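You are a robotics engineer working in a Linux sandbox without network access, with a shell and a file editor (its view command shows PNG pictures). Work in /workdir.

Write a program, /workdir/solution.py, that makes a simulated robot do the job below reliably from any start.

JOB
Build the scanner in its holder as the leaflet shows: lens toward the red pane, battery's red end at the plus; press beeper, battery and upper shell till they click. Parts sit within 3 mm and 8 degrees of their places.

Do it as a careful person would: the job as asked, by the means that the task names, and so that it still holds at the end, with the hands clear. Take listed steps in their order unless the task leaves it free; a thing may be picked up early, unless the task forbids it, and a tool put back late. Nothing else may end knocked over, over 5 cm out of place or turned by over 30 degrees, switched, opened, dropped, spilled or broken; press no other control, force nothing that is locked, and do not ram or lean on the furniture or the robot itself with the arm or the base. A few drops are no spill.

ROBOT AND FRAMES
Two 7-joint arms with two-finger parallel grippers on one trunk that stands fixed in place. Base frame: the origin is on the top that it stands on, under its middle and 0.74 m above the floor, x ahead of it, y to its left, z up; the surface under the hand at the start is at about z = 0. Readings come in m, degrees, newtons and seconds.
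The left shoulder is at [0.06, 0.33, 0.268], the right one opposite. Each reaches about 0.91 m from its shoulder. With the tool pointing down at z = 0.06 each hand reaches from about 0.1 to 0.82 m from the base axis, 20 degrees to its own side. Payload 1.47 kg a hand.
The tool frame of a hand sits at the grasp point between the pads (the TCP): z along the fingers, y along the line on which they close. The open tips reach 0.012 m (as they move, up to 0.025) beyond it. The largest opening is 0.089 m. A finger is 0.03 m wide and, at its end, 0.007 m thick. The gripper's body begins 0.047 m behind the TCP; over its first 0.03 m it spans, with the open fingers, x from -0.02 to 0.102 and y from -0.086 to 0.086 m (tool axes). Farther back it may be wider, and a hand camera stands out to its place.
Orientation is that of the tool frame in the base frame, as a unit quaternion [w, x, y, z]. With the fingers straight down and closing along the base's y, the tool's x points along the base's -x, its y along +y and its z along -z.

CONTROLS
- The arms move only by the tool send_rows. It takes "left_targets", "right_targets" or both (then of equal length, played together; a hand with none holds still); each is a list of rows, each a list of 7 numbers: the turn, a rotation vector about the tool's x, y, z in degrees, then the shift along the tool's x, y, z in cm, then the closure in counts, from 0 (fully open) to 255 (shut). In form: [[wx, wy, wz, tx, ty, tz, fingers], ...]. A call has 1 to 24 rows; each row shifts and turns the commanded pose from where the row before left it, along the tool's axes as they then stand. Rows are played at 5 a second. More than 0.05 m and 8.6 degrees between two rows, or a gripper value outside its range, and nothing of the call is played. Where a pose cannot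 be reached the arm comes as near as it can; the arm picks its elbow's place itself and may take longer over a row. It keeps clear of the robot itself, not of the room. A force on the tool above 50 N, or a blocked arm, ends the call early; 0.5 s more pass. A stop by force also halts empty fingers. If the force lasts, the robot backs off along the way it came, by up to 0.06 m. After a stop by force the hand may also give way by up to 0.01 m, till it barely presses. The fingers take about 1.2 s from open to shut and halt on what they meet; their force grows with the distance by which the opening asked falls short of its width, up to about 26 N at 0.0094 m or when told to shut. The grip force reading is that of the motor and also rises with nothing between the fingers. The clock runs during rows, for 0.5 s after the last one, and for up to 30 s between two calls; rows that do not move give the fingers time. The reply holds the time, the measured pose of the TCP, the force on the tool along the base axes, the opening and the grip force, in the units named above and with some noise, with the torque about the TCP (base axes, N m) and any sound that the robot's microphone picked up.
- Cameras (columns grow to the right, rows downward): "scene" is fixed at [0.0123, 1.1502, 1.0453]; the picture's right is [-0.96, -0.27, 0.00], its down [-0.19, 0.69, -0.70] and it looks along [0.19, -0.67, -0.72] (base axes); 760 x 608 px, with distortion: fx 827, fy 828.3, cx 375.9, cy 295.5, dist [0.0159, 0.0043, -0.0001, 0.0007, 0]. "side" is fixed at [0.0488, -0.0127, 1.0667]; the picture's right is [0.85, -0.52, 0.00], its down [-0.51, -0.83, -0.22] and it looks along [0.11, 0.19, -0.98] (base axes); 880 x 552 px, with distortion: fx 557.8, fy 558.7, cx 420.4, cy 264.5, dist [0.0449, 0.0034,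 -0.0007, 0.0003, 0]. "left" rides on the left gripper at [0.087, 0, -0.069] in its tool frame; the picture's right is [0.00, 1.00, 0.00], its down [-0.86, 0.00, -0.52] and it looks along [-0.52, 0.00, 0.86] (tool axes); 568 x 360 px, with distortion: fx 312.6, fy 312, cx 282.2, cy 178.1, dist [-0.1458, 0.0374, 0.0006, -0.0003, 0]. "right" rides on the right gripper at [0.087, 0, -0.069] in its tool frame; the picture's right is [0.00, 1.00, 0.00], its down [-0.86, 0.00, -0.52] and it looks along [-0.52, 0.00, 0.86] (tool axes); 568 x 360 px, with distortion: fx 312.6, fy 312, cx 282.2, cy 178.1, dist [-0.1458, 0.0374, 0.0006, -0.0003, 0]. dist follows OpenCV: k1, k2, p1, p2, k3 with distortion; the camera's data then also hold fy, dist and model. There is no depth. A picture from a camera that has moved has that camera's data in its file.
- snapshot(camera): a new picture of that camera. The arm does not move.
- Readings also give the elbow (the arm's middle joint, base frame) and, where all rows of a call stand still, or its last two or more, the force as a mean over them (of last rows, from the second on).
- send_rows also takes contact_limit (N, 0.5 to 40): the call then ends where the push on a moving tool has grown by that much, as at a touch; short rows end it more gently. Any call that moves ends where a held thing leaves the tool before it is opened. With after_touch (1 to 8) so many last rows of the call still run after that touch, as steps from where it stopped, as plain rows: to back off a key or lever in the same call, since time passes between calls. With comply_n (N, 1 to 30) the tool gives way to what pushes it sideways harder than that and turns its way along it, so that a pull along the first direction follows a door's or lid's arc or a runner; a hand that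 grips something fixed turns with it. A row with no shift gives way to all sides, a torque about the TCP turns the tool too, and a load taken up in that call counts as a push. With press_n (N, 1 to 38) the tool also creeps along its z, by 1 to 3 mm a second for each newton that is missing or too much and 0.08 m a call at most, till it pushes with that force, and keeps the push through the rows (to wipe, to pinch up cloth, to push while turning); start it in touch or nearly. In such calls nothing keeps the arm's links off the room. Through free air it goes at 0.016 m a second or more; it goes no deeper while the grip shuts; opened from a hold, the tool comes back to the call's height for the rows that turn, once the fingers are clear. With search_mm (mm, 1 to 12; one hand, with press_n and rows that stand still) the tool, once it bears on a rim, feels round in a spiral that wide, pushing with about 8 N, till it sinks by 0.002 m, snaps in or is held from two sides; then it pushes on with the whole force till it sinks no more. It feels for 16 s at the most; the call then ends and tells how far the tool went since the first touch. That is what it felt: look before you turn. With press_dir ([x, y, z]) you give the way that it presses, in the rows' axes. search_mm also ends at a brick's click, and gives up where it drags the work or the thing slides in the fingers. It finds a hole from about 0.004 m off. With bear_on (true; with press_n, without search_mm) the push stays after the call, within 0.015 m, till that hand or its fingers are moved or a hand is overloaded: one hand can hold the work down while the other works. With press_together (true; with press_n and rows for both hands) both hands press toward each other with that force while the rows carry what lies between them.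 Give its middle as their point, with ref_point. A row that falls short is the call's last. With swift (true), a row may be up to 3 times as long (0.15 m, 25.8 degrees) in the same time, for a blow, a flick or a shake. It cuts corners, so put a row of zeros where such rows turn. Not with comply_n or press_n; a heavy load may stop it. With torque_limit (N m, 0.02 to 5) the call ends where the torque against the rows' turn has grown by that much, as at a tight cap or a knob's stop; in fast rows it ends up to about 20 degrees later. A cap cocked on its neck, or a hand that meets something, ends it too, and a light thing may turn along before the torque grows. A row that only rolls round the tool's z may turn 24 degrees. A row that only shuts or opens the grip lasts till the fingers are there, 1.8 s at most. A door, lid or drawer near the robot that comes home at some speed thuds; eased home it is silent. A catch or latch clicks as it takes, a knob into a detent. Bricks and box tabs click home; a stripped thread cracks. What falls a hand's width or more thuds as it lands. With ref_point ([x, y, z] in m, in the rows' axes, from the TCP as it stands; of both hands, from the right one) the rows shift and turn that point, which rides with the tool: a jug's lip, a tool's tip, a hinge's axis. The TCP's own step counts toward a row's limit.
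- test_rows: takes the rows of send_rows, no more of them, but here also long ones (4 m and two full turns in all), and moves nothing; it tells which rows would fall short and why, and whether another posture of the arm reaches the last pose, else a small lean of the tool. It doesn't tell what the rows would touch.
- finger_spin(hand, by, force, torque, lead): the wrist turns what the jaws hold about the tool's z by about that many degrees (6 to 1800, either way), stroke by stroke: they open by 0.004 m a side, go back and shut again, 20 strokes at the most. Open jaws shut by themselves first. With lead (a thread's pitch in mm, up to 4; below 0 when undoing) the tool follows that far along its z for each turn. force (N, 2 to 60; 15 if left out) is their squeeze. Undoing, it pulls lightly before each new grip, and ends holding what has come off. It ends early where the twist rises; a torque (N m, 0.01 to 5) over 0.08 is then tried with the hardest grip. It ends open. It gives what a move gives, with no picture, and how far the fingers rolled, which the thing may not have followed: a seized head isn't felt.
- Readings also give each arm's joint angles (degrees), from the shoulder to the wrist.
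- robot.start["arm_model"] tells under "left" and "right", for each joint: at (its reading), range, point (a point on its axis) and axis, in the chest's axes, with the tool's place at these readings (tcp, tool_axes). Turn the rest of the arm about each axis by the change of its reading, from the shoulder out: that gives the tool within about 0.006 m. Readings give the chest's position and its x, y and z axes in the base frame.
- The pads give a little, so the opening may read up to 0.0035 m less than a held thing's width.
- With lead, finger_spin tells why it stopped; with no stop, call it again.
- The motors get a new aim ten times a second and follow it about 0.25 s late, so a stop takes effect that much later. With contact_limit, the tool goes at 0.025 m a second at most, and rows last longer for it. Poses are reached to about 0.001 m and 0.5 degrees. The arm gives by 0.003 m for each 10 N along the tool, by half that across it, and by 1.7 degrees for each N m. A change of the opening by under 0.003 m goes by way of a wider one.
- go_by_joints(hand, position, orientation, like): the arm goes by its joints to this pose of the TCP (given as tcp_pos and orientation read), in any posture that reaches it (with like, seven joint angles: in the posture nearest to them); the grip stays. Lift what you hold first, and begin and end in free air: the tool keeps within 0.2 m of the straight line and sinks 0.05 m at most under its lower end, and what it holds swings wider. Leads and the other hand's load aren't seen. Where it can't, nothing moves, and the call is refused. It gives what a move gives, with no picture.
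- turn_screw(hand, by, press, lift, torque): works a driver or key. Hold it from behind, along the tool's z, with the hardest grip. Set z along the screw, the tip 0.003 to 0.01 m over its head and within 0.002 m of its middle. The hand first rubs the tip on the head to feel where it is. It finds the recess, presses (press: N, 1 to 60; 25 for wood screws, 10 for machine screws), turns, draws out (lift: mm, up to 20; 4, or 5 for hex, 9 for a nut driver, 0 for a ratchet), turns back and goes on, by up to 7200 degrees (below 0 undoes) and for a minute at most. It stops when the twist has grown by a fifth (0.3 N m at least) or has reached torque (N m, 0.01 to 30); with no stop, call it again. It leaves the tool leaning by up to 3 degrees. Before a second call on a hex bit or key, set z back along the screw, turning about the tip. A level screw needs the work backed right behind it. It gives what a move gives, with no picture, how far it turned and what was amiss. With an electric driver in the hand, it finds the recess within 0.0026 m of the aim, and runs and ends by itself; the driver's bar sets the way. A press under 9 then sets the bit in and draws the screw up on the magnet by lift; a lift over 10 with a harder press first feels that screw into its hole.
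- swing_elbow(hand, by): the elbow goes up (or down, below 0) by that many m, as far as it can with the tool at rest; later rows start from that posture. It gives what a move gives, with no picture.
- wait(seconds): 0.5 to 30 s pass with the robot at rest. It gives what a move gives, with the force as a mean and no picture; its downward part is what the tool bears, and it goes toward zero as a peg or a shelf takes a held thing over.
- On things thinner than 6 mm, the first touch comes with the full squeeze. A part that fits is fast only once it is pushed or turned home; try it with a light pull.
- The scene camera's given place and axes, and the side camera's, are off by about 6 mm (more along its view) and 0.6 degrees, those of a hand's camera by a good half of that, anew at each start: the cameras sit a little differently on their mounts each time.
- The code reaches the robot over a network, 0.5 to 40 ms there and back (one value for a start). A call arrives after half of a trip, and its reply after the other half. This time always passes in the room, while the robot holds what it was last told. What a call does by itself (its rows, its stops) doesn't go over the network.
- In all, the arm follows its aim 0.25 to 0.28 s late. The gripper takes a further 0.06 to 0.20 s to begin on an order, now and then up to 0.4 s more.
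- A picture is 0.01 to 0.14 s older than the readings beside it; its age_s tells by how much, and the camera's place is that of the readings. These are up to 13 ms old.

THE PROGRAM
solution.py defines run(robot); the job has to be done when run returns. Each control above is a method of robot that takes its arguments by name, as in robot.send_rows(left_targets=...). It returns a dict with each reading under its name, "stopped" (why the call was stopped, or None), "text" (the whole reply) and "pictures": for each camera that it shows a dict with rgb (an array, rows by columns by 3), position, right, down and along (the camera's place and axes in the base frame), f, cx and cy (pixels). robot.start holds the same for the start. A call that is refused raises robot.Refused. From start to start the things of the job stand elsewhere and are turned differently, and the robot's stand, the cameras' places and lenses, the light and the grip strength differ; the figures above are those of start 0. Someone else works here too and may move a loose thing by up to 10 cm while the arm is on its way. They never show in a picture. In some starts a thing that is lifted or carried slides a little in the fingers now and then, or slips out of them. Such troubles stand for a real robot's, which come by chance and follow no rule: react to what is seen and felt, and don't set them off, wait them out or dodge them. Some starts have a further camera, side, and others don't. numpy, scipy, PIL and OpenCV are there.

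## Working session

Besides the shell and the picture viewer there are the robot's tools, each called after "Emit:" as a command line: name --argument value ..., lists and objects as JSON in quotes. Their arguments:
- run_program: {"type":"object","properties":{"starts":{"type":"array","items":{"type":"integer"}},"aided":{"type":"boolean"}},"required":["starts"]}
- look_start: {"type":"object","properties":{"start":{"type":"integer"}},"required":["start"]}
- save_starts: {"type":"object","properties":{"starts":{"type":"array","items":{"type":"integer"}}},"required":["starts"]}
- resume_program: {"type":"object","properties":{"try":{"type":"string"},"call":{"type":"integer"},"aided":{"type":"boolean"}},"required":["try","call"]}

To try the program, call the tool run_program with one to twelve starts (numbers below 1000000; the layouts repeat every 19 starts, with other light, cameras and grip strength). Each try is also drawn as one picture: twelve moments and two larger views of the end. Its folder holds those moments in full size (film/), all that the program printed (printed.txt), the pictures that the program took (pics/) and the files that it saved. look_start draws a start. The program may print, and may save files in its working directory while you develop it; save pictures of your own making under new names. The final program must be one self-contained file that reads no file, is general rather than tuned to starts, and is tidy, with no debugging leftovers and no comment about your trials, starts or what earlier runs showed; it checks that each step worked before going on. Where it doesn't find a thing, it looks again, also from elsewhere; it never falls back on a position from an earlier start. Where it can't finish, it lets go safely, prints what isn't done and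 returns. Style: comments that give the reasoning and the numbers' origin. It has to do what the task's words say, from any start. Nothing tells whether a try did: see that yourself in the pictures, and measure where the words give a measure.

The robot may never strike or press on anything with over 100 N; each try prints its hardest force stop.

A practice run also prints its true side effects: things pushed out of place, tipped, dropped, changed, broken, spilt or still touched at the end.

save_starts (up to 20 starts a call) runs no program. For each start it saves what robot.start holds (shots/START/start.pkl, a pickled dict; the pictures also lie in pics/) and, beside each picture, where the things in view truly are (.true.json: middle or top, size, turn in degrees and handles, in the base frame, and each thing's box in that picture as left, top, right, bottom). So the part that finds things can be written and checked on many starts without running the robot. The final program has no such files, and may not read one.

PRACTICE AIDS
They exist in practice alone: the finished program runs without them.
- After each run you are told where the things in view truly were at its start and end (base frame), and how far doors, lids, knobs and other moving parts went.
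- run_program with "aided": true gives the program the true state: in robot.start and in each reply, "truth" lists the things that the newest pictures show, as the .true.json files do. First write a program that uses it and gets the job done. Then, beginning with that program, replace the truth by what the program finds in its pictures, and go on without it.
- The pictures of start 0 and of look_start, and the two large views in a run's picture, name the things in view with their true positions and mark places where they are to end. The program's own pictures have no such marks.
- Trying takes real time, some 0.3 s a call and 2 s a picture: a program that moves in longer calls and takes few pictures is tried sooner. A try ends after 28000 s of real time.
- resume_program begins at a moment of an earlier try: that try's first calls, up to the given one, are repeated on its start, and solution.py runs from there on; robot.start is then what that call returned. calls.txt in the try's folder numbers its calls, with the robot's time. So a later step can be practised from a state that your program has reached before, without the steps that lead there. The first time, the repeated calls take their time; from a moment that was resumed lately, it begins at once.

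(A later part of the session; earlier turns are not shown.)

```bash
cd /workdir/src; cat s8_job.py
```

```text
# -------------------------------------------------------------------------------------------------
# The job

ATTEMPTS, REPEATS = 30, 6  # for one part: in all (a new plan after a look counts), and ending the same way
FITS = 0.5  # share of fitting edges: a thing in its right pose gets 0.6 to 0.95, a wrong pose 0.3 or so


class Moved(Failed):
    """A part is not where the plan had it."""


class Job:
    def __init__(self, robot):
        self.cell = Cell(robot)
        self.arms, self.table, self.places = self.cell.arms, self.cell.table, self.cell.table.places
        self.troubles = (Failed, robot.Refused)
        self.done, self.clicked = set(), self.cell.clicked
        self.holder_views = None  # (arm, pictures) of the holder when all was last well there

    @property
    def holder_middle(self):
        return self.places[HOLDER]((0.004, 0.003, 0.025))

    # Finding things

    def survey(self):
        """Pictures of the whole table from high above it."""
        views = []
        for stops in (((0.34, 0.45, 0.31, 0),), ((0.46, 0.22, 0.36, 35), (0.33, 0.08, 0.31, 0))):
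            for arm in self.arms:
                for x, y, z, lean in stops:
                    views.append(arm.look_from(hand_pose((x, arm.side * y, z), 0, lean)))
        return views

    def get_bearings(self):
        """Find the leaflet and the holder, calibrate both cameras, then find everything else."""
        for arm in self.arms:
            arm.rise(0.32)  # over the leaflet, wherever it stands
            arm.rest = arm.q
        for arm in self.arms:
            arm.rest = arm.plan([hand_pose((0.26, 0.53 * arm.side, 0.25), 45 * arm.side)])[1]
            arm.park()
        views = self.survey()
        for name, shape in (("leaflet", LEAFLET), ("holder", HOLDER)):
            merit, pose = self.table.sight(Finder(shape), views) if shape is HOLDER else self.table.sight_leaflet(views)
            note(f"   {name} {merit:.2f} {sp(pose)}")
            if merit < 0.7:
                raise Failed(f"the {name} was not found")
            self.places[shape] = pose
        for arm in self.arms[::-1]:
            self.calibrate(arm)
        self.take_stock(views)

    def calibrate(self, arm):
        """Fit the camera's mount and the holder's pose to views of the holder from all sides."""
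        middle, views = self.places[HOLDER]((0.008, 0.005, 0)), []
        outward = bearing(middle - arm.kin.shoulder)
        for turn, lean in ((-110, 0), (-40, 0), (0, 30), (40, 0), (110, 0)):
            pose = hand_pose(middle + UP * (TRAVEL_HEIGHT + lean * MM / 2), outward + turn, lean) * at(-lean, 0)
            if arm.plan([pose])[1] is not None:
                views.append(arm.look_from(pose))
        holder, share = refine(HOLDER, self.places[HOLDER], views, FLAT, (16, 12, 8, 5, 3, 2, 1.5, 1.5), calibrate=True)
        note(f"   calibrated {arm.name} {len(views)} {sp(holder)} {share:.2f} {sm(arm.mount)}")
        if share < 0.7 or len(views) < 3:
            raise Failed(f"the {arm.name} camera could not be calibrated on the holder")
        self.places[HOLDER], self.holder_views = holder, (arm, views[::2])

    def take_stock(self, views):
        """Note where the loose things are. The plainest come first, so they explain their look-alikes."""
        for shape in (FULL_RACK, UPPER, LOWER, TRIGGER, BOARD, SWITCH, ENGINE, BEEPER):
            merit, pose = self.table.sight(Finder(shape), views)
            note(f"   stock {getattr(shape, 'name', 'rack'):14} {merit:.2f} {sp(pose)} {versus(shape, pose)}")
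            if merit < LIKELY:
                continue
            if shape is FULL_RACK:
                self.places[RACK] = pose
                self.places.update({part: pose * part.in_rack for part in PARTS if part.in_rack})
            else:
                self.places[shape] = pose

    def look_round(self, spot, count, height=TRAVEL_HEIGHT, lean=0):
        """(arm, pictures) of a spot from so many sides, as far as an arm gets there."""
        arm, poses = max(((arm, arm.viewpoints(spot, count, height, lean)) for arm in self.arms),
                         key=lambda way: (len(way[1]), not way[0].is_parked(), way[0].side * spot[1]))
        return arm, [arm.look_from(pose) for pose in poses]

    def look_for_news(self, spot, count, height, lean):
        return self.knowing(self.look_round(spot, count, height, lean)[1])

    def knowing(self, views):
        for view in views:
            view.expect(self.table.others())
        return views

    def holder_again(self):
        """The last pictures of the holder, taken anew: a part that has fallen there may have the very
        colours of what it lies on, and then shows only as a change."""
        arm, before = self.holder_views
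        views = [arm.look_from(view.hand, view.posture) for view in before]
        for view, old in zip(views, before):
            view.compare(old, self.holder_middle)
        return views

    def search(self, part):
        """Find a part that may lie anyhow: first round where it was lost, then all over the table."""
        around, holder, tried, best = self.table.lost.get(part), [], [], (LIKELY, None)
        for wide in (False, True)[around is None:]:
            if not holder and (wide or np.linalg.norm(around[:2] - self.holder_middle[:2]) < 0.22):
                holder = self.holder_again()
            # From 0.22 m a picture shows 15 cm and more round the spot.
            views = self.knowing(self.survey()) if wide else self.look_for_news(around * (1, 1, 0), 3, 0.22, 10)
            spots = [spot for spot in leads(self.table, part, views + holder)
                     if all(np.linalg.norm(spot - other) > 0.02 for other in tried)]
            for spot in spots[:3]:
                tried.append(spot)
                # Slanting views also show the marks on the part's sides.
                views = self.look_for_news(spot, 4, TRAVEL_HEIGHT, -12)
                if len(views) > 1:
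                    near = self.table.floor(spot) == PLATE_TOP * MM
                    merit, pose = locate(self.table, part, views + holder * near, spot, self.cell.random)
                    note(f"   search {part.name} at {spot * 1000} views {len(views)} {merit:.2f} {sp(pose)} {versus(part, pose)}")
                    best = max(best, (merit, pose), key=lambda found: found[0])
                if best[0] > 1.15:
                    break
            if best[0] > 1.15:
                break
        if best[1] is None:
            raise Failed(f"the {part.name} was not found")
        self.places[part] = self.table.foot_first(part, best[1])

    # Handling

    def goal(self, part):
        return self.places[HOLDER] * at(0, 0, PLATE_TOP) if part is LOWER else self.places[LOWER] * part.seat

    def give_up_on(self, part, spot, trouble):
        """Forget where a part is, so that the next attempt begins with a search round a spot."""
        self.table.lose(part, spot)
        raise trouble

    def confirm(self, pick, expected):
        """Look at the part from the hand above it; returns the picture and the part's pose."""
        part, view = pick.grip.part, pick.arm.look()
        if view.shows(expected(part.points)).sum() < 30:
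            return view, expected  # a hand that leans back looks past it
        share, pose = self.table.track(part, expected, view)
        note(f"   confirm {share:.2f} {view.marks(part, pose, ()):.2f} {versus(part, pose)}")
        # After a search, which has seen the marks from all sides, this one view does not overrule it.
        if share < FITS or (part not in self.table.lost and self.table.lacks_marks(part, pose, [view])):
            self.give_up_on(part, expected.t, Moved)
        pose = min(part.twins(pose), key=lambda twin: twin.gap(expected)[1])
        if part is BEEPER and pose.tilt < 45:
            pose = Pose(expected.R, pose.t)  # it is round, so any heading will do
        self.places[part] = pose
        distance, angle = pose.gap(pick.pose)
        if distance > 8 * MM or angle > 15:
            raise Moved
        return view, pose

    def pick(self, pick):
        """Take a part, looking twice on the way down."""
        arm, grip, part = pick.arm, copy.copy(pick.grip), pick.grip.part
        arm.travel(above(pick.pose * grip.tool), pick.q)
        first, pose = self.confirm(pick, pick.pose)
        arm.open_to(grip.width + pick.spare)
        arm.check_way(pose * grip.tool)
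        clear = pose(part.corners)[:, 2].max() - lowest_tip(pose * grip.tool, grip.width) + 4 * MM
        arm.move(backed_off(pose * grip.tool, clear + 0.015), settle=2)
        second, nearer = self.confirm(pick, pose)
        fits = [refine(part, guess, [first, second], FLAT, (3, 2, 1.5), self.table.others(part, pose.t))
                for guess in [nearer] + [pose] * (pose.gap(nearer)[0] < 5 * MM)]
        both = max(fits, key=lambda fit: fit[1])[0]
        pose = Pose(pose.R if part is BEEPER and pose.tilt < 45 else both.R, both.t)
        note(f"   both {versus(part, pose)}")
        target = pose * grip.tool
        arm.align(backed_off(target, clear))
        landed = arm.feel(target, 5, step=0.003)
        # The joints' friction may leave the hand short, and a flat part has no millimetre to spare.
        if not landed and arm.pose.t[2] > target.t[2] + 0.5 * MM:
            arm.feel(target, 3)
        if arm.pose.t[2] < target.t[2] + 2 * MM:
            arm.set_fingers(SHUT)
        note(f"   shut {arm.width * 1000:.1f} of {grip.width * 1000:.1f} {(arm.pose.t - target.t) * 1000} {landed}")
        if arm.closure != SHUT or abs(arm.width - grip.width) > 2.5 * MM:
            arm.barred.append(target)
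            self.give_up_on(part, pose.t, Failed(f"the fingers did not get a proper hold of the {part.name}"))
        # The pads centre and square the part; along and up the pads it stays where it was seen.
        held = grip.tool.inv()
        held.t[::2] = (arm.pose.inv() * pose).t[::2]
        grip.tool, arm.load = held.inv(), grip
        grip.seen, share = refine(part, held, [arm.look().from_hand()], (1e-3, 3, 3, 0.2, 0.2, 0.5), (3, 2, 1.5))
        note(f"   baseline {share:.2f} {sp(held.inv() * grip.seen)}")
        del self.places[part]
        self.table.lost.pop(part, None)

    def check_hold(self, arm):
        """Follow a part that has slid between the pads, by comparing with its picture at the pick.

        One camera cannot tell a slide along the pads from one across them, so it is taken to be
        downward or upward: that is how weight and pushes act. Returns the picture.
        """
        grip, view = arm.load, arm.look()
        down = -view.hand.R[2] * (1, 0, 1)
        fits = [refine(grip.part, grip.seen.shifted(down * slide * MM), [view.from_hand()],
                       (0.3, 0.3, 1.5, 1e-3, 2, 1e-3), (2.5, 1.5, 1.5)) for slide in range(-4, 13, 2)]
        seen, share = max(fits, key=lambda fit: fit[1] - 8 * fit[0].gap(grip.seen)[0])
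        slide = (seen.t - grip.seen.t) @ down
        note(f"   hold {share:.2f} slide {slide * 1000:.1f} width {arm.width * 1000:.1f} true {true_slip(arm)}")
        if share < FITS or abs(arm.width - grip.width) > 2.5 * MM:
            grip.seen = None
            raise Failed(f"the {grip.part.name} has turned in the fingers")
        if abs(slide) > 1.5 * MM:  # less is within the scatter of the fit
            grip.tool = grip.tool.inv().shifted(down * slide).inv()
            grip.seen = grip.seen.shifted(down * slide)
        return view

    def put_down(self, put):
        """Set the held part down on the mat, by feel."""
        arm, part, grip = put.arm, put.grip.part, put.arm.load
        target = put.pose * put.grip.tool
        arm.travel(above(target), put.q)
        arm.check_way(target)
        arm.move(target.raised(0.025))
        if not arm.feel(target.raised(-0.008), 3):
            raise Failed(f"the {part.name} did not meet the table")
        note(f"   put {(arm.pose.t - target.t) * 1000} true {true_slip(arm)}")
        self.places[part] = standing(part, Pose(put.pose.R, (arm.pose * grip.tool.inv()).t))
        if grip.seen is None or abs(arm.pose.t[2] - target.t[2]) > 4 * MM:
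            self.table.lose(part, self.places[part].t)
        arm.open_to(arm.width + put.spare)
        arm.rise()

    def hover(self, arm):
        """Hold the part over its seat and see how it hangs and where the shell is; returns its goal."""
        part = arm.load.part
        arm.move(self.goal(part).raised(0.035) * arm.load.tool)
        view = self.check_hold(arm)
        if part is not LOWER:
            self.refit_shell([view], [(part, view.hand * arm.load.tool.inv())])
        arm.align(self.goal(part).raised(0.015) * arm.load.tool)
        return self.goal(part)

    def insert(self, arm):
        """Feel the held part into its seat.

        Camera and arm together are good to about 1 mm, the fits to about half that. So a part often
        lands on a rim, and the hand then feels round for the opening.
        """
        grip, part = arm.load, arm.load.part

        def height():
            return (goal.inv() * arm.pose * grip.tool.inv()).t[2]

        for _ in range(3):
            goal = self.hover(arm)
            arm.feel(goal.raised(-MM) * grip.tool, 4)
            heights, searches = [np.inf, height()], 0
            note(f"   landed {(goal.inv() * arm.pose * grip.tool.inv()).t * 1000}")
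            while heights[-1] > part.low and not self.has_clicked(part) and searches < 3:
                if heights[-1] < min(part.guided, heights[-2] - 0.35 * MM):
                    arm.push(12)
                else:
                    searches += 1
                    stopped = arm.send([STILL] * 2, press_n=8, search_mm=3)
                    note(f"   probe {stopped[30:80]} {(goal.inv() * arm.pose * grip.tool.inv()).t * 1000}")
                heights.append(height())
            note(f"   heights {np.array(heights[1:]) * 1000} clicked {part in self.clicked} true {true_slip(arm)}")
            if heights[-1] <= part.low or self.has_clicked(part):
                if not len(part.press):
                    arm.push(8)
                return
        raise Failed(f"the {part.name} does not go into its seat")

    def seat(self, seat):
        """Carry the held part over its seat, set it in and let go."""
        arm, part = seat.arm, seat.grip.part
        arm.travel(above(seat.pose * seat.grip.tool), seat.q)
        arm.check_way(seat.pose * arm.load.tool)
        self.insert(arm)
        self.places[part] = self.goal(part)
        arm.open_to(arm.width + 4 * MM)
        arm.move(arm.pose.raised(0.03))

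    def refit_shell(self, views, hiding=()):
        """The shell has half a millimetre of play in the holder, so follow it from picture to picture."""
        shell = self.places[LOWER]
        seen, share = refine(LOWER, shell, views, FLAT, (3, 2, 1.5), self.table.others(LOWER, shell.t) + list(hiding))
        note(f"   shell {share:.2f} {sp(self.goal(LOWER).inv() * seen)}")
        if share >= FITS and seen.gap(shell)[0] < 2 * MM:
            self.places[LOWER] = Pose.flat(*(seen.t + shell.t) / 2, shell.yaw + wrap(seen.yaw - shell.yaw) / 2)

    def has_clicked(self, part):
        return len(part.press) > 0 and part in self.clicked

    def press(self, seat):
        """Press a part with the shut fingertips till it has clicked and is down all over."""
        arm, part, hand = seat.arm, seat.grip.part, seat.pose * seat.grip.tool
        if arm.pose.gap(hand)[0] > 0.05:
            arm.travel(above(hand), seat.q)
        for spot in self.goal(part)(part.press):
            tip = Pose(hand.R, spot - hand.R[:, 2] * tip_reach(0))
            arm.closure = COUNTS[0]
            arm.move(tip.raised(0.025), settle=5)
            arm.move(tip.raised(0.008))
            arm.feel(tip.raised(-0.004), 4)
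            for force in (10, 16, 24, None):
                down = arm.pose.t[2] - tip.t[2] < 2 * MM
                note(f"   press {force} {(arm.pose.t - tip.t) * 1000} clicked {part in self.clicked}")
                if force is None or (down and part in self.clicked):
                    break
                arm.push(force)
            arm.move(tip.raised(0.025))
            if not down and part not in self.clicked:
                self.give_up_on(part, spot, Failed(f"the {part.name} did not click"))

    def is_seated(self, part, pose):
        return part.is_near(pose, self.goal(part), 2.5 * MM, 7)

    def inspect(self, part):
        """Check from three sides that a part sits as it should, and that those before it still do."""
        arm, views = self.look_round(self.holder_middle, 3)
        if part is not UPPER:
            self.refit_shell(views)
        amiss = []
        for other in [UPPER] if part is UPPER else self.done | {part}:
            goal = self.places[other] = self.places[LOWER] if other is LOWER else self.goal(other)
            fits = [refine(other, goal.raised(up), views, (1, 1, 2, 3, 3, 3), (3, 2, 1.5), self.table.others(other, goal.t))
                    for up in (0, 4 * MM)]
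            pose, share = max(fits, key=lambda fit: fit[1])
            # Amid the shell's many edges an empty seat gets a share of up to 0.5.
            if share < 0.58 or not self.is_seated(other, pose) or self.table.lacks_marks(other, pose, views):
                amiss.append(other)
            note(f"   inspect {other.name} {share:.2f} {sp(goal.inv() * pose)} {versus(other, goal)}" + " AMISS" * (other in amiss)) if other is part or other in amiss else None
        for other in amiss:
            self.table.lose(other, self.places[other].t)
        self.done = (self.done | {part}) - set(amiss)
        if not amiss:
            self.holder_views = arm, views

    def fetch(self, planner):
        """Take a part to its seat and return how, or else set it down where that will be easier."""
        part, pose = planner.part, self.places[planner.part]
        way = planner.direct(pose)
        # A pick at the very end of a joint's range is left to a relay, if there is an easier one.
        relay = planner.relay(pose) if way is None or way[0].cost > 2.5 else None
        if relay is None and way is None:
            for arm in self.arms:
                arm.barred.clear()
            self.give_up_on(part, pose.t, Failed(f"neither arm can take the {part.name} where it lies"))
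        if way is None or (relay is not None and relay[0].cost < way[0].cost):
            pick, put = relay
            note(f"   relay {pick.arm.name} {pick.cost:.1f} w {pick.grip.width * 1000:.1f} {sp(pick.pose * pick.grip.tool)} -> {put.cost:.1f} {sp(put.pose)}")
            self.pick(pick)
            self.put_down(put)
            raise Moved
        pick, seat = way
        note(f"   direct {pick.arm.name} {pick.cost:.1f} {seat.cost:.1f} spare {pick.spare}")
        self.pick(pick)
        self.seat(seat)
        return seat

    def fit(self, part):
        """One attempt to get a part from where it is into its seat."""
        self.cell.part = part
        if self.has_clicked(part):
            self.places[part] = self.goal(part)  # pulling at it now would lift the whole scanner
        elif part not in self.places:
            self.search(part)
        planner = Planner(self.cell, part, self.goal(part))
        if not planner.seats:
            raise Failed(f"neither arm reaches the seat of the {part.name}")
        seat = min(planner.seats, key=lambda seat: seat.cost)
        if not self.is_seated(part, self.places[part]):
            seat = self.fetch(planner)
        if len(part.press):
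            self.press(seat)
        self.inspect(part)
        if part not in self.done:
            raise Failed(f"the {part.name} does not sit right")

    def free_hands(self):
        """After a step that went wrong: set down what is held, and lift the hands."""
        for arm in self.arms:
            if arm.closure == SHUT and (not arm.load or self.has_clicked(arm.load.part)):
                arm.open_to(arm.width + 6 * MM)
            arm.rise()
            if arm.load:
                grip = arm.load
                put = next(Planner(self.cell, grip.part, None).puts(arm, grip, arm.pose.t), None)
                if put is None:
                    raise Failed(f"there is no room to set the {grip.part.name} down")
                self.put_down(put)

    def persist(self, step, *arguments):
        """Repeat a step till it works."""
        failures = Counter()
        for _ in range(ATTEMPTS):
            try:
                self.free_hands()
                return step(*arguments)
            except Moved:
                note("   moved")
            except self.troubles as trouble:
                failures[str(trouble)] += not isinstance(trouble, Dropped)  # a slip is chance
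                if failures[str(trouble)] == REPEATS:
                    raise Failed(str(trouble)) from trouble
                print(f"Trying again: {trouble}.")
        raise Failed("too many attempts went wrong")

    @property
    def missing(self):
        return [part for part in PARTS if part not in self.done]

    def build_in(self, part):
        self.persist(self.fit, part)

    def build(self):
        self.persist(self.get_bearings)
        # An inspection may put an earlier part back on the list.
        for _ in range(2 * len(PARTS)):
            if self.missing:
                self.build_in(self.missing[0])

    def withdraw(self):
        self.free_hands()
        for arm in self.arms:
            arm.park()


def run(robot):
    job = Job(robot)
    for step in (job.build, lambda: job.persist(job.withdraw)):
        try:
            step()
        except Failed as trouble:
            print(f"Stopped: {trouble}.")
    missing = [part.name for part in job.missing]
    print("Not fitted: " + ", ".join(missing) + "." if missing else "The scanner is built.")
```

```bash
cd /workdir/src; cat s3_vis.py s4_table.py
```

```text
# -------------------------------------------------------------------------------------------------
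# Seeing

# Each colour's log(R/G), log(B/G) and log brightness less the mat's, then their spreads. Taking
# them against the mat in the same picture cancels the camera's cast and exposure. Glossy green
# and black have a second entry for when they glare.
COLOURS = {
    "yellow": (0.43, -0.95, 0.25, 0.12, 0.3, 0.5), "orange": (0.78, -0.6, -0.15, 0.17, 0.3, 0.6),
    "white": (0.23, 0.0, 0.3, 0.09, 0.06, 0.5), "label": (0.26, 0.03, 0.45, 0.08, 0.06, 0.3),
    "steel": (0.25, 0.02, 0.35, 0.09, 0.07, 0.45), "paper": (0.26, -0.02, 0.4, 0.06, 0.05, 0.4),
    "wood": (0.37, -0.23, 0.0, 0.08, 0.09, 0.45), "blue": (-0.25, 0.5, -0.05, 0.25, 0.15, 0.5),
    "red": (1.1, 0.0, -0.35, 0.4, 0.2, 0.5), "plus": (0.8, 0.02, -0.15, 0.22, 0.12, 0.5),
    "ruby": (1.0, -0.2, -0.75, 0.25, 0.2, 0.5), "lime": (-0.05, -0.48, -0.3, 0.18, 0.17, 0.6),
    "green": [(-0.2, -0.29, -0.5, 0.22, 0.11, 0.45), (0.1, -0.13, -0.05, 0.08, 0.05, 0.35)],
    "black": [(0.12, 0.02, -1.35, 0.18, 0.13, 0.5), (0.27, 0.06, -0.85, 0.07, 0.05, 0.25)],
    "shell": (0.23, 0.08, -0.7, 0.09, 0.06, 0.45), "glass": (-0.3, 0.46, -1.0, 0.25, 0.15, 0.6),
    "metal": (0.18, 0.03, 0.0, 0.13, 0.07, 0.8), "gold": (0.42, -0.55, 0.0, 0.12, 0.22, 0.7)}
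MAT_CHROMA = (-0.30, -0.06)  # the teal mat under a neutral camera


def bell(differences, spreads):
    return np.exp(-0.5 * ((differences / np.float32(spreads)) ** 2).sum(-1))


class Mount:
    """The correction of a hand camera's given place and axes, in the camera's own frame."""

    def __init__(self):
        self.fix = Pose()


class View:
    """One picture, with its camera's geometry; free marks the pixels that the robot does not cover."""

    def __init__(self, picture, mount):
        self.rgb, self.mount = np.asarray(picture["rgb"]), mount
        axes = np.array([picture["right"], picture["down"], picture["along"]], float).T
        self.given = Pose(Rotation.from_matrix(axes).as_matrix(), picture["position"])
        self.focal = np.array([picture["f"], picture.get("fy", picture["f"])], float)
        self.centre = np.array([picture["cx"], picture["cy"]], float)
        self.dist = np.array(picture.get("dist", np.zeros(5)), float)
        self.free = np.ones(self.rgb.shape[:2], bool)
        self.image = cv2.GaussianBlur(self.rgb.astype(np.float32), (0, 0), 0.6)
        self.hand = self.posture = self.hues = self.plain = None
        self.maps = {}

    @property
    def pose(self):
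        return self.given * self.mount.fix

    def from_hand(self):
        """The same picture with the tool frame in place of the base frame."""
        view = copy.copy(self)
        view.given = self.hand.inv() * self.given
        return view

    def project(self, points):
        q = self.pose.inv()(points)
        depth = np.maximum(q[..., 2], 1e-3)
        x, y = np.clip(q[..., 0] / depth, -2, 2), np.clip(q[..., 1] / depth, -2, 2)
        k1, k2, p1, p2, k3 = self.dist
        r = x * x + y * y
        g = 1 + r * (k1 + r * (k2 + r * k3))
        return self.centre + self.focal * np.stack([x * g + 2 * p1 * x * y + p2 * (r + 2 * x * x),
                                                    y * g + p1 * (r + 2 * y * y) + 2 * p2 * x * y], -1)

    def pixel_size(self, point):
        return np.linalg.norm(point - self.pose.t) / self.focal[0]

    def shows(self, points, border=4):
        u, v = np.moveaxis(np.round(self.project(points)).astype(int), -1, 0)
        h, w = self.free.shape
        ok = (u >= border) & (u < w - border) & (v >= border) & (v < h - border)
        return ok & self.free[np.clip(v, 0, h - 1), np.clip(u, 0, w - 1)]

    def is_hidden(self, points, things):
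        hidden = np.zeros(len(points), bool)
        for shape, pose in things:
            eye, rays = pose.inv()(self.pose.t), (points - self.pose.t) @ pose.R
            for solid in shape.solids:
                hidden[~hidden] = solid.hit(eye, rays[~hidden]) < 1
        return hidden

    def outline(self, corners):
        """The pixels of a convex body, and two more all round."""
        hull = cv2.convexHull(np.round(self.project(corners)).astype(np.int32))
        mask = cv2.fillConvexPoly(np.zeros(self.free.shape, np.uint8), hull, 1)
        return cv2.polylines(mask, [hull], True, 1, 4) > 0

    def cover(self, corners):
        self.free &= ~self.outline(corners)

    def cover_ball(self, middle, radius):
        toward = np.subtract(middle, self.pose.t)
        distance = np.linalg.norm(toward)
        if toward @ self.pose.R[:, 2] > 0.3 * distance and distance > 1.2 * radius:
            across = unit(np.cross(toward, self.pose.R[:, 0]))
            rim = apply(spin(unit(toward), np.arange(0.0, 360, 20)), across)
            self.cover(middle + rim * radius / np.sqrt(1 - (radius / distance) ** 2))

    def measure_mat(self):
        """Express all pixels against the mat. plain rates how much each is like the mat around it."""
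        if self.hues is not None:
            return
        r, g, b = np.moveaxis(np.log(self.image + 6), -1, 0)
        hues = np.dstack([r - g, b - g, np.log(self.image.mean(2) + 6)])
        mat = np.r_[MAT_CHROMA, 4.6]
        for width in (0.15, 0.1, 0.07):
            weight = bell(hues - mat, (width, width, 1)) * self.free + 1e-9
            mat = np.average(hues.reshape(-1, 3), 0, weight.ravel())
        self.hues = (hues - mat).astype(np.float32)
        # Sheen and shade change the mat slowly across the picture.
        weight = weight.astype(np.float32)[..., None]
        local = cv2.blur(self.hues * weight, (61, 61)) / (cv2.blur(weight, (61, 61))[..., None] + 0.02)
        self.plain = bell(self.hues - local, (0.08, 0.06, 0.45))

    def resemblance(self, colour):
        self.measure_mat()
        return sum(bell(self.hues - c[:3], c[3:]) for c in np.atleast_2d(np.float32(COLOURS[colour])))

    def expect(self, things):
        """Count the known things as plain too, fully so where the picture has their colour."""
        masks = {}
        for shape, pose in things:
            for prism in shape.prisms:
                if (self.pose.inv()(pose(prism.corners))[:, 2] > 0).any():
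                    masks[prism.colour] = masks.get(prism.colour, False) | self.outline(pose(prism.corners))
        self.measure_mat()
        for colour, mask in masks.items():
            self.plain = np.maximum(self.plain, mask * (np.maximum(self.resemblance(colour), 0.3) if colour else 1))

    def compare(self, before, spot):
        """Count as plain what looks as it did, give or take a pixel, in an earlier picture from here."""
        points = spot + np.c_[circle(0, 0, 0.06, 8), np.zeros(8)]
        shift = cv2.findHomography(before.project(points), self.project(points))[0]
        self.measure_mat()
        before.measure_mat()
        old = cv2.warpPerspective(before.hues, shift, self.free.shape[::-1], borderMode=cv2.BORDER_REPLICATE)
        self.plain = np.max([bell(self.hues - np.roll(old, (du, dv), (0, 1)), (0.07, 0.07, 0.12))
                             for du in (-1, 0, 1) for dv in (-1, 0, 1)], 0)

    def likeness(self, colours, points):
        """For each colour, from 0 to 1, how much a grid of points looks like it rather than plain."""
        where, seen = self.project(points).astype(np.float32), self.shows(points, 1)
        for name in set(colours) - set(self.maps):
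            like = self.resemblance(name)
            self.maps[name] = np.float32(like / (like + self.plain + 0.03))
        return {name: np.where(seen, cv2.remap(self.maps[name], where, None, cv2.INTER_LINEAR), np.float32(UNSEEN))
                for name in colours}

    def marks(self, part, pose, others):
        """0.6 for each of a part's marks that shows where this pose puts it, -0.4 for each that is missing.

        A mark is taken against the ground beside it, since mirroring faces may have any brightness.
        """
        self.measure_mat()
        total = 0.0
        for normal, *patches in part.cues:
            points = pose(np.array([point for _, point in patches]) * MM)
            facing = pose.R @ normal @ unit(self.pose.t - points[0])
            if facing > 0.2 and self.shows(points).all() and not self.is_hidden(points, others).any():
                seen = np.subtract(*cv2.remap(self.hues, np.float32([self.project(points)]), None, cv2.INTER_LINEAR)[0])
                step = np.subtract(*(np.atleast_2d(COLOURS[colour])[0, :3] for colour, _ in patches))
                weighed = step * (1, 1, 0.12)  # brightness varies three times as much as hue
                total += min(2 * facing, 1) * (np.clip(2 * seen @ weighed / (step @ weighed), 0, 1) - 0.4)
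        return total

    def edge_lines(self, points, along):
        """Where edge points fall in the picture, and the unit normals of their edges there."""
        uv = self.project(points)
        tangent = unit(self.project(points + 0.2 * MM * along) - uv)
        return uv, np.c_[-tangent[:, 1], tangent[:, 0]]

    def find_edges(self, uv, normal, reach):
        """Along each normal, the offset (px) of the best colour step within reach, and its contrast."""
        steps = np.arange(-np.ceil(reach) - 1.5, np.ceil(reach) + 1.6, 0.5)
        profile = 0
        for side in (-1, 0, 1):
            where = (uv + side * normal[:, ::-1] * (1, -1))[:, None] + steps[:, None] * normal[:, None]
            profile = profile + cv2.remap(self.image, where.astype(np.float32), None, cv2.INTER_CUBIC,
                                          borderMode=cv2.BORDER_REPLICATE) / 3
        slope = np.linalg.norm(profile[:, 2:] - profile[:, :-2], axis=2)
        left, mid, right = slope[:, :-2], slope[:, 1:-1], slope[:, 2:]
        offsets = steps[2:-2]
        merit = np.where((mid >= left) & (mid > right), mid * np.exp(-(offsets / reach) ** 2), 0)
        rows, best = np.arange(len(uv)), merit.argmax(1)
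        a, b, c = left[rows, best], mid[rows, best], right[rows, best]
        offset = offsets[best] + 0.25 * np.clip((a - c) / np.minimum(a - 2 * b + c, -1e-6), -1, 1)
        # Steps count against the local brightness, since the dark shells have faint edges.
        contrast = b / (profile[rows, best + 2].mean(1) + 25) * (merit[rows, best] > 0)
        return offset, contrast


UNSEEN = 0.3  # the likeness of a hidden pixel: it speaks neither for a thing nor much against it
FULL_CONTRAST = 0.12
# How far a pose may be off before a fit: mm along, then degrees about the base's axes.
FLAT = (20, 20, 1e-3, 1e-3, 1e-3, 20)


def refine(shape, pose, views, loose=FLAT, reaches=(4, 2.5, 1.5, 1.5), others=(), calibrate=False):
    """Fit a shape's edges to the views; returns the pose and the share of its edges that fit.

    Each round looks so many pixels far for edges. With calibrate the camera's mount is fitted too.
    """
    start, mount = pose, views[0].mount
    prior = np.r_[np.array(loose[:3]) * MM, np.radians(loose[3:])]
    prior = np.r_[prior, np.r_[5 * MM, 5 * MM, 8 * MM, np.radians([0.6] * 3)] if calibrate else [1e-9] * 6]
    share = 0.0
    for reach in reaches:
        found = []
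        for view in views:
            keep = shape.visible(pose, view, others)
            if len(keep):
                uv, normal = view.edge_lines(pose(shape.points[keep]), shape.along[keep] @ pose.R.T)
                offset, contrast = view.find_edges(uv, normal, reach)
                found.append((view, shape.points[keep], uv + offset[:, None] * normal, normal,
                              np.clip(contrast / FULL_CONTRAST, 0, 1)))
        if not found:
            return pose, 0.0
        for _ in range(3):
            J, miss, weight = [], [], []
            for view, local, target, normal, strength in found:
                P, cam = pose(local), view.pose
                uv = view.project(P)
                g = np.stack([dot(view.project(P + 1e-5 * e) - uv, normal) / 1e-5 for e in np.eye(3)], 1)
                J.append(np.c_[g, np.cross(P - pose.t, g), -g @ cam.R, -np.cross(P - cam.t, g) @ cam.R])
                miss.append(dot(target - uv, normal))
                weight.append(strength ** 2)
            J, miss, weight = np.vstack(J), np.concatenate(miss), np.concatenate(weight)
            share = float(np.mean(np.sqrt(weight) * np.exp(-(miss / 1.2) ** 2)))
            weight = weight / (1 + (miss / (0.35 * reach)) ** 2)
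            off = np.r_[pose.t - start.t, Rotation.from_matrix(pose.R @ start.R.T).as_rotvec(),
                        mount.fix.t, Rotation.from_matrix(mount.fix.R).as_rotvec()]
            off[6:] *= calibrate
            A = J * prior
            step = prior * np.linalg.solve(A.T @ (A * weight[:, None]) + np.eye(12),
                                           A.T @ (weight * miss) - off / prior)
            pose = Pose(Rotation.from_rotvec(step[3:6]).as_matrix() @ pose.R, pose.t + step[:3])
            if calibrate:
                mount.fix = mount.fix * Pose(Rotation.from_rotvec(step[9:]).as_matrix(), step[6:9])
    return pose, share


class Finder:
    """Finds one shape, lying one way up, by its colours and then by its edges."""

    def __init__(self, shape, rest=Pose(), turns=(0, 360)):
        self.shape, self.turns = shape, turns
        coloured = rest(np.vstack([p.corners for p in shape.prisms if p.colour]))
        low, high = coloured.min(0), coloured.max(0)
        self.rest = rest.shifted(-np.r_[(low + high)[:2] / 2, low[2]])
        self.size, self.height = np.linalg.norm((high - low)[:2]), high[2] - low[2]
        self.breadth = np.sqrt(np.sort(high - low)[1:].prod())
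        self.pitch = max(self.size / 40, 0.8 * MM)

    def spots(self, view, region):
        """Places where a patch of the shape's size has its colours and the surroundings have not, and how clearly."""
        pitch = max(self.breadth / 8, 2 * MM)
        xy = grid(np.arange(*region[:2], pitch), np.arange(*region[2:], pitch))
        points = np.dstack([xy, np.full(xy.shape[:2], self.height / 2)])
        like = np.max(list(view.likeness(self.shape.colours, points).values()), 0)
        inner, outer = (cv2.GaussianBlur(like, (0, 0), k * self.breadth / pitch) for k in (0.3, 0.8))
        peak = np.where(inner > UNSEEN + 0.02, inner - outer, 0)
        found = (peak >= cv2.dilate(peak, np.ones((7, 7)))) & (peak > 0.08)
        return points[found], peak[found]

    def match(self, view, spot, level, yaws, slack, pitch):
        """The best (score, spot, yaw) within slack of a spot. The score is the likeness of the shape's
        patches to their colours, less that of a halo round the shape."""
        half, play = int((0.55 * self.size + 0.6 * self.height) / pitch) + 4, int(slack / pitch) + 1
        steps = np.arange(-half - play, half + play + 1) * pitch
        points = np.dstack([spot + grid(steps, steps), np.full((len(steps),) * 2, level + self.height / 2)])
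        maps = view.likeness(self.shape.colours, points)
        anything = np.max(list(maps.values()), 0)
        rays, best = points[play:-play, play:-play].reshape(-1, 3) - view.pose.t, (-np.inf, spot, 0.0)
        for yaw in yaws:
            pose = Pose.flat(*spot, level, yaw) * self.rest
            met, colour = self.shape.paint(pose.inv()(view.pose.t), rays @ pose.R)
            met, colour = met.reshape(2 * half + 1, -1), colour.reshape(2 * half + 1, -1)
            halo = np.float32((cv2.dilate(np.uint8(met), np.ones((7, 7))) > 0) & ~met)
            score = -cv2.matchTemplate(anything, halo, cv2.TM_CCORR) / (halo.sum() + 1e-6)
            patches = {name: np.float32(colour == name) for name in maps}
            # Weighing by the root of the area lets small marks tell one end of a thing from the other.
            total = sum(np.sqrt(patch.sum()) for patch in patches.values())
            for name, patch in patches.items():
                score += cv2.matchTemplate(maps[name], patch, cv2.TM_CCORR) / (np.sqrt(patch.sum()) * total + 1e-6)
            _, top, _, cell = cv2.minMaxLoc(score)
            if top > best[0]:
                best = top, spot + (np.array(cell) - play) * pitch, yaw
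        return best

    @staticmethod
    def rate(shape, pose, view):
        """The colour score of a shape in just this pose."""
        finder = Finder(shape, Pose(pose.R))
        *spot, level = pose.t - finder.rest.t
        return finder.match(view, np.array(spot), level, [0.0], 0, finder.pitch)[0]

    def examine(self, view, spot, level, others):
        """(colour score, edge share, pose) of the shape near a spot, standing on that level."""
        yaws = np.arange(*self.turns, 15.0)
        score, spot, yaw = self.match(view, spot, level, yaws, 0.35 * self.size + 0.004, 1.6 * self.pitch)
        for step in (6.0, 2.0) if score > 0.05 else ():
            yaws = yaw + np.array([-step, 0, step])
            score, spot, yaw = self.match(view, spot, level, yaws, 3 * self.pitch, self.pitch)
        pose = Pose.flat(*spot, level, yaw) * self.rest
        if score < 0.1:
            return score, 0.0, pose
        reach = np.clip(1.5 * self.pitch / view.pixel_size(pose.t), 2.5, 10)
        pose, share = refine(self.shape, pose, [view], FLAT, (reach, max(reach / 2, 2), 1.5), others)
        return score, share, pose


TABLE = (-0.05, 0.66, -0.56, 0.74)  # x and y range in which things are looked for
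WALL = 0.72  # x of the wall behind the table
# A sighting's merit is its colour score plus its share of fitting edges. The right thing gets 1.1
# to 1.8, a wrong one mostly less than 1.
SURE, LIKELY = 1.5, 0.9
# The ways a part can lie, by stages: upright, on its four sides, upside down.
RESTS = [[Pose()], [about_x(90), about_x(-90), about_y(90), about_y(-90)], [about_x(180)]]


def standing(shape, pose, level=0.0):
    """The pose moved up or down till the shape stands on that level."""
    return pose.raised(level - pose(shape.corners)[:, 2].min())


class Relief:
    """The heights of things over the table in cells of 1 mm, widened by a margin (mm)."""

    CORNER = np.array([-0.3, -0.9])

    def __init__(self, things, margin):
        heights = np.zeros((1900, 1200), np.float32)
        solids = [pose(solid.corners) for shape, pose in things for solid in shape.solids]
        for corners in sorted(solids, key=lambda c: c[:, 2].max()):
            cells, half = self.cells(corners), len(corners) // 2
            upright = abs(cells[half:] - cells[:half]).max() <= 1
            cv2.fillPoly(heights, [cells[half:] if upright else cv2.convexHull(cells)], corners[:, 2].max())
        self.heights = cv2.dilate(heights, cv2.getStructuringElement(cv2.MORPH_ELLIPSE, (2 * margin + 1,) * 2))

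    def cells(self, points):
        return np.clip(np.round((points[..., :2] - self.CORNER) / MM), 0, (1199, 1899)).astype(np.int32)

    def room(self, points):
        """How far each point is, sideways, from the nearest thing."""
        cells = self.cells(points)
        return cv2.distanceTransform(np.uint8(self.heights == 0), cv2.DIST_L2, 5)[cells[..., 1], cells[..., 0]] * MM

    def gap(self, points):
        """How far each point is above what lies under it."""
        cells = self.cells(points)
        return points[..., 2] - self.heights[cells[..., 1], cells[..., 0]]


class Table:
    """Where things are, as far as the pictures have shown."""

    def __init__(self):
        self.places = {}
        self.lost = {}  # for each part that has no place, the spot near which it was last

    def lose(self, part, spot):
        self.places.pop(part, None)
        self.lost[part] = np.array(spot)

    def foot_first(self, part, pose):
        """A plain plate looks the same upside down. One that has toppled has its foot nearer to where it was lost."""
        if part not in (PANE, LENS):
            return pose
        spot = self.lost.get(part, pose.t)
        return min(pose, part.turned(pose, about_x(180).R),
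                   key=lambda guess: np.linalg.norm((guess.t - spot)[:2]) + 3 * guess.t[2])

    def others(self, but=None, near=None):
        return [(shape, pose) for shape, pose in self.places.items() if shape is not but
                and (near is None or np.linalg.norm(pose(shape.corners) - near, axis=1).min() < 0.1)]

    def floor(self, spot):
        """The height of what a loose thing at this spot stands on."""
        for shape, top in ((HOLDER, PLATE_TOP), (RACK, RACK_TOP)):
            if shape in self.places and inside(self.places[shape].inv()([(*spot[:2], 0)]), shape.prisms[0].v)[0]:
                return top * MM
        return 0.0

    def distance(self, points):
        """How far points are from the leaflet and from the wall behind the table."""
        if LEAFLET not in self.places:
            # Until it is found, it may stand anywhere in the far half of the table.
            gap = np.maximum(0.38 - points[..., 0], points[..., 2] - LEAFLET_HEIGHT * MM)
        else:
            x, y, z = np.moveaxis(self.places[LEAFLET].inv()(points), -1, 0)
            slope = np.radians(LEAFLET_SLOPE)
            across = np.maximum(z * np.cos(slope) - y * np.sin(slope), z - LEAFLET_HEIGHT * MM)
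            beside = abs(x) - LEAFLET_WIDTH * MM / 2
            gap = np.where((across > 0) & (beside > 0), np.hypot(across, beside), np.maximum(across, beside))
        return np.minimum(gap, WALL - points[..., 0])

    def explains(self, view, points, but):
        """Which of the points show a known thing in this view, give or take 4 mm."""
        rays = (points[:, None] + np.c_[circle(0, 0, 4 * MM, 4), np.zeros(4)]).reshape(-1, 3) - view.pose.t
        met = np.zeros(len(rays), bool)
        for shape, pose in self.others(but) if len(rays) else ():
            met |= shape.paint(pose.inv()(view.pose.t), rays @ pose.R)[0]
        return met.reshape(-1, 4).any(1)

    def sight(self, finder, views):
        """The best (merit, pose) of a thing that stands on the mat, apart from where known things are."""
        shape, spots = finder.shape, []
        for view in views:
            points, peaks = finder.spots(view, TABLE)
            new = ~self.explains(view, points, shape)
            spots += [(peak, view, point[:2]) for point, peak in zip(points[new], peaks[new])]
        best = 0.0, None
        for _, view, spot in sorted(spots, key=lambda found: -found[0])[:25]:
            score, share, pose = finder.examine(view, spot, 0.0, ())
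            middle = pose(shape.corners.mean(0))[None]
            on_table = inside(pose.t[None], rect(*TABLE))[0]
            if score + share > best[0] and on_table and not self.explains(view, middle, shape)[0]:
                best = max(best, (score + self.agreement(shape, pose, views), pose), key=lambda found: found[0])
            if best[0] > SURE:
                break
        return best

    def sight_leaflet(self, views):
        """Like sight. No one picture need show both its ends, so it is slid along till all agree."""
        merit, pose = self.sight(Finder(LEAFLET, turns=(-135, -44)), views)  # it faces the robot
        if pose is not None:
            pose = max((pose * at(x, 0) for x in range(-120, 121, 10)), key=lambda p: self.agreement(LEAFLET, p, views))
            pose = refine(LEAFLET, pose, views, FLAT, (12, 8, 5))[0]
        return merit, pose

    def agreement(self, shape, pose, views):
        """The share of a thing's edges that fit, over all views that should show it. A look-alike at
        another depth fails in the other views, and so does a thing of which little shows at all."""
        others, count, fitting = self.others(shape, pose.t), 0, 0.0
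        for view in views:
            shown = len(shape.visible(pose, view, others))
            seen, share = refine(shape, pose, [view], FLAT, (6, 4, 2, 1.5), others)
            count, fitting = count + shown, fitting + shown * share * (seen.gap(pose)[0] < 0.02)
        return fitting / max(count, 0.25 * len(shape.points))

    def lacks_marks(self, part, pose, views):
        """Whether the marks belie a pose: a part's outline may fit it though the part is turned or tipped."""
        return np.mean([view.marks(part, pose, self.others(part, pose.t)) for view in views]) < -0.1

    def track(self, shape, expected, view):
        """(edge share, pose) of a thing seen from close by, at or near its expected pose.

        Edges alone keep hold of things that mirror or are partly out of view; the colours catch a
        thing that is shifted or faces another way.
        """
        finder, others = Finder(shape, Pose(expected.R)), self.others(shape, expected.t)
        pose, share = refine(shape, expected, [view], FLAT, (6, 4, 2.5, 1.5), others)
        *spot, level = pose.t - spin(UP, (pose * finder.rest.inv()).yaw) @ finder.rest.t
        score = Finder.rate(shape, pose, view)
        score2, share2, pose2 = finder.examine(view, np.array(spot), level, others)
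        note(f"      track {score:.2f}/{share:.2f} {sp(pose)} | {score2:.2f}/{share2:.2f} {sp(pose2)}")
        # Colours cannot place a thing to a few mm, so they only count between poses that differ by more.
        differs = np.greater(pose.gap(pose2), (8 * MM, 30)).any()
        better = share2 + differs * (score2 - score) > share + 0.03 and share2 > share - 0.1
        return (share2, pose2) if better else (share, pose)
```

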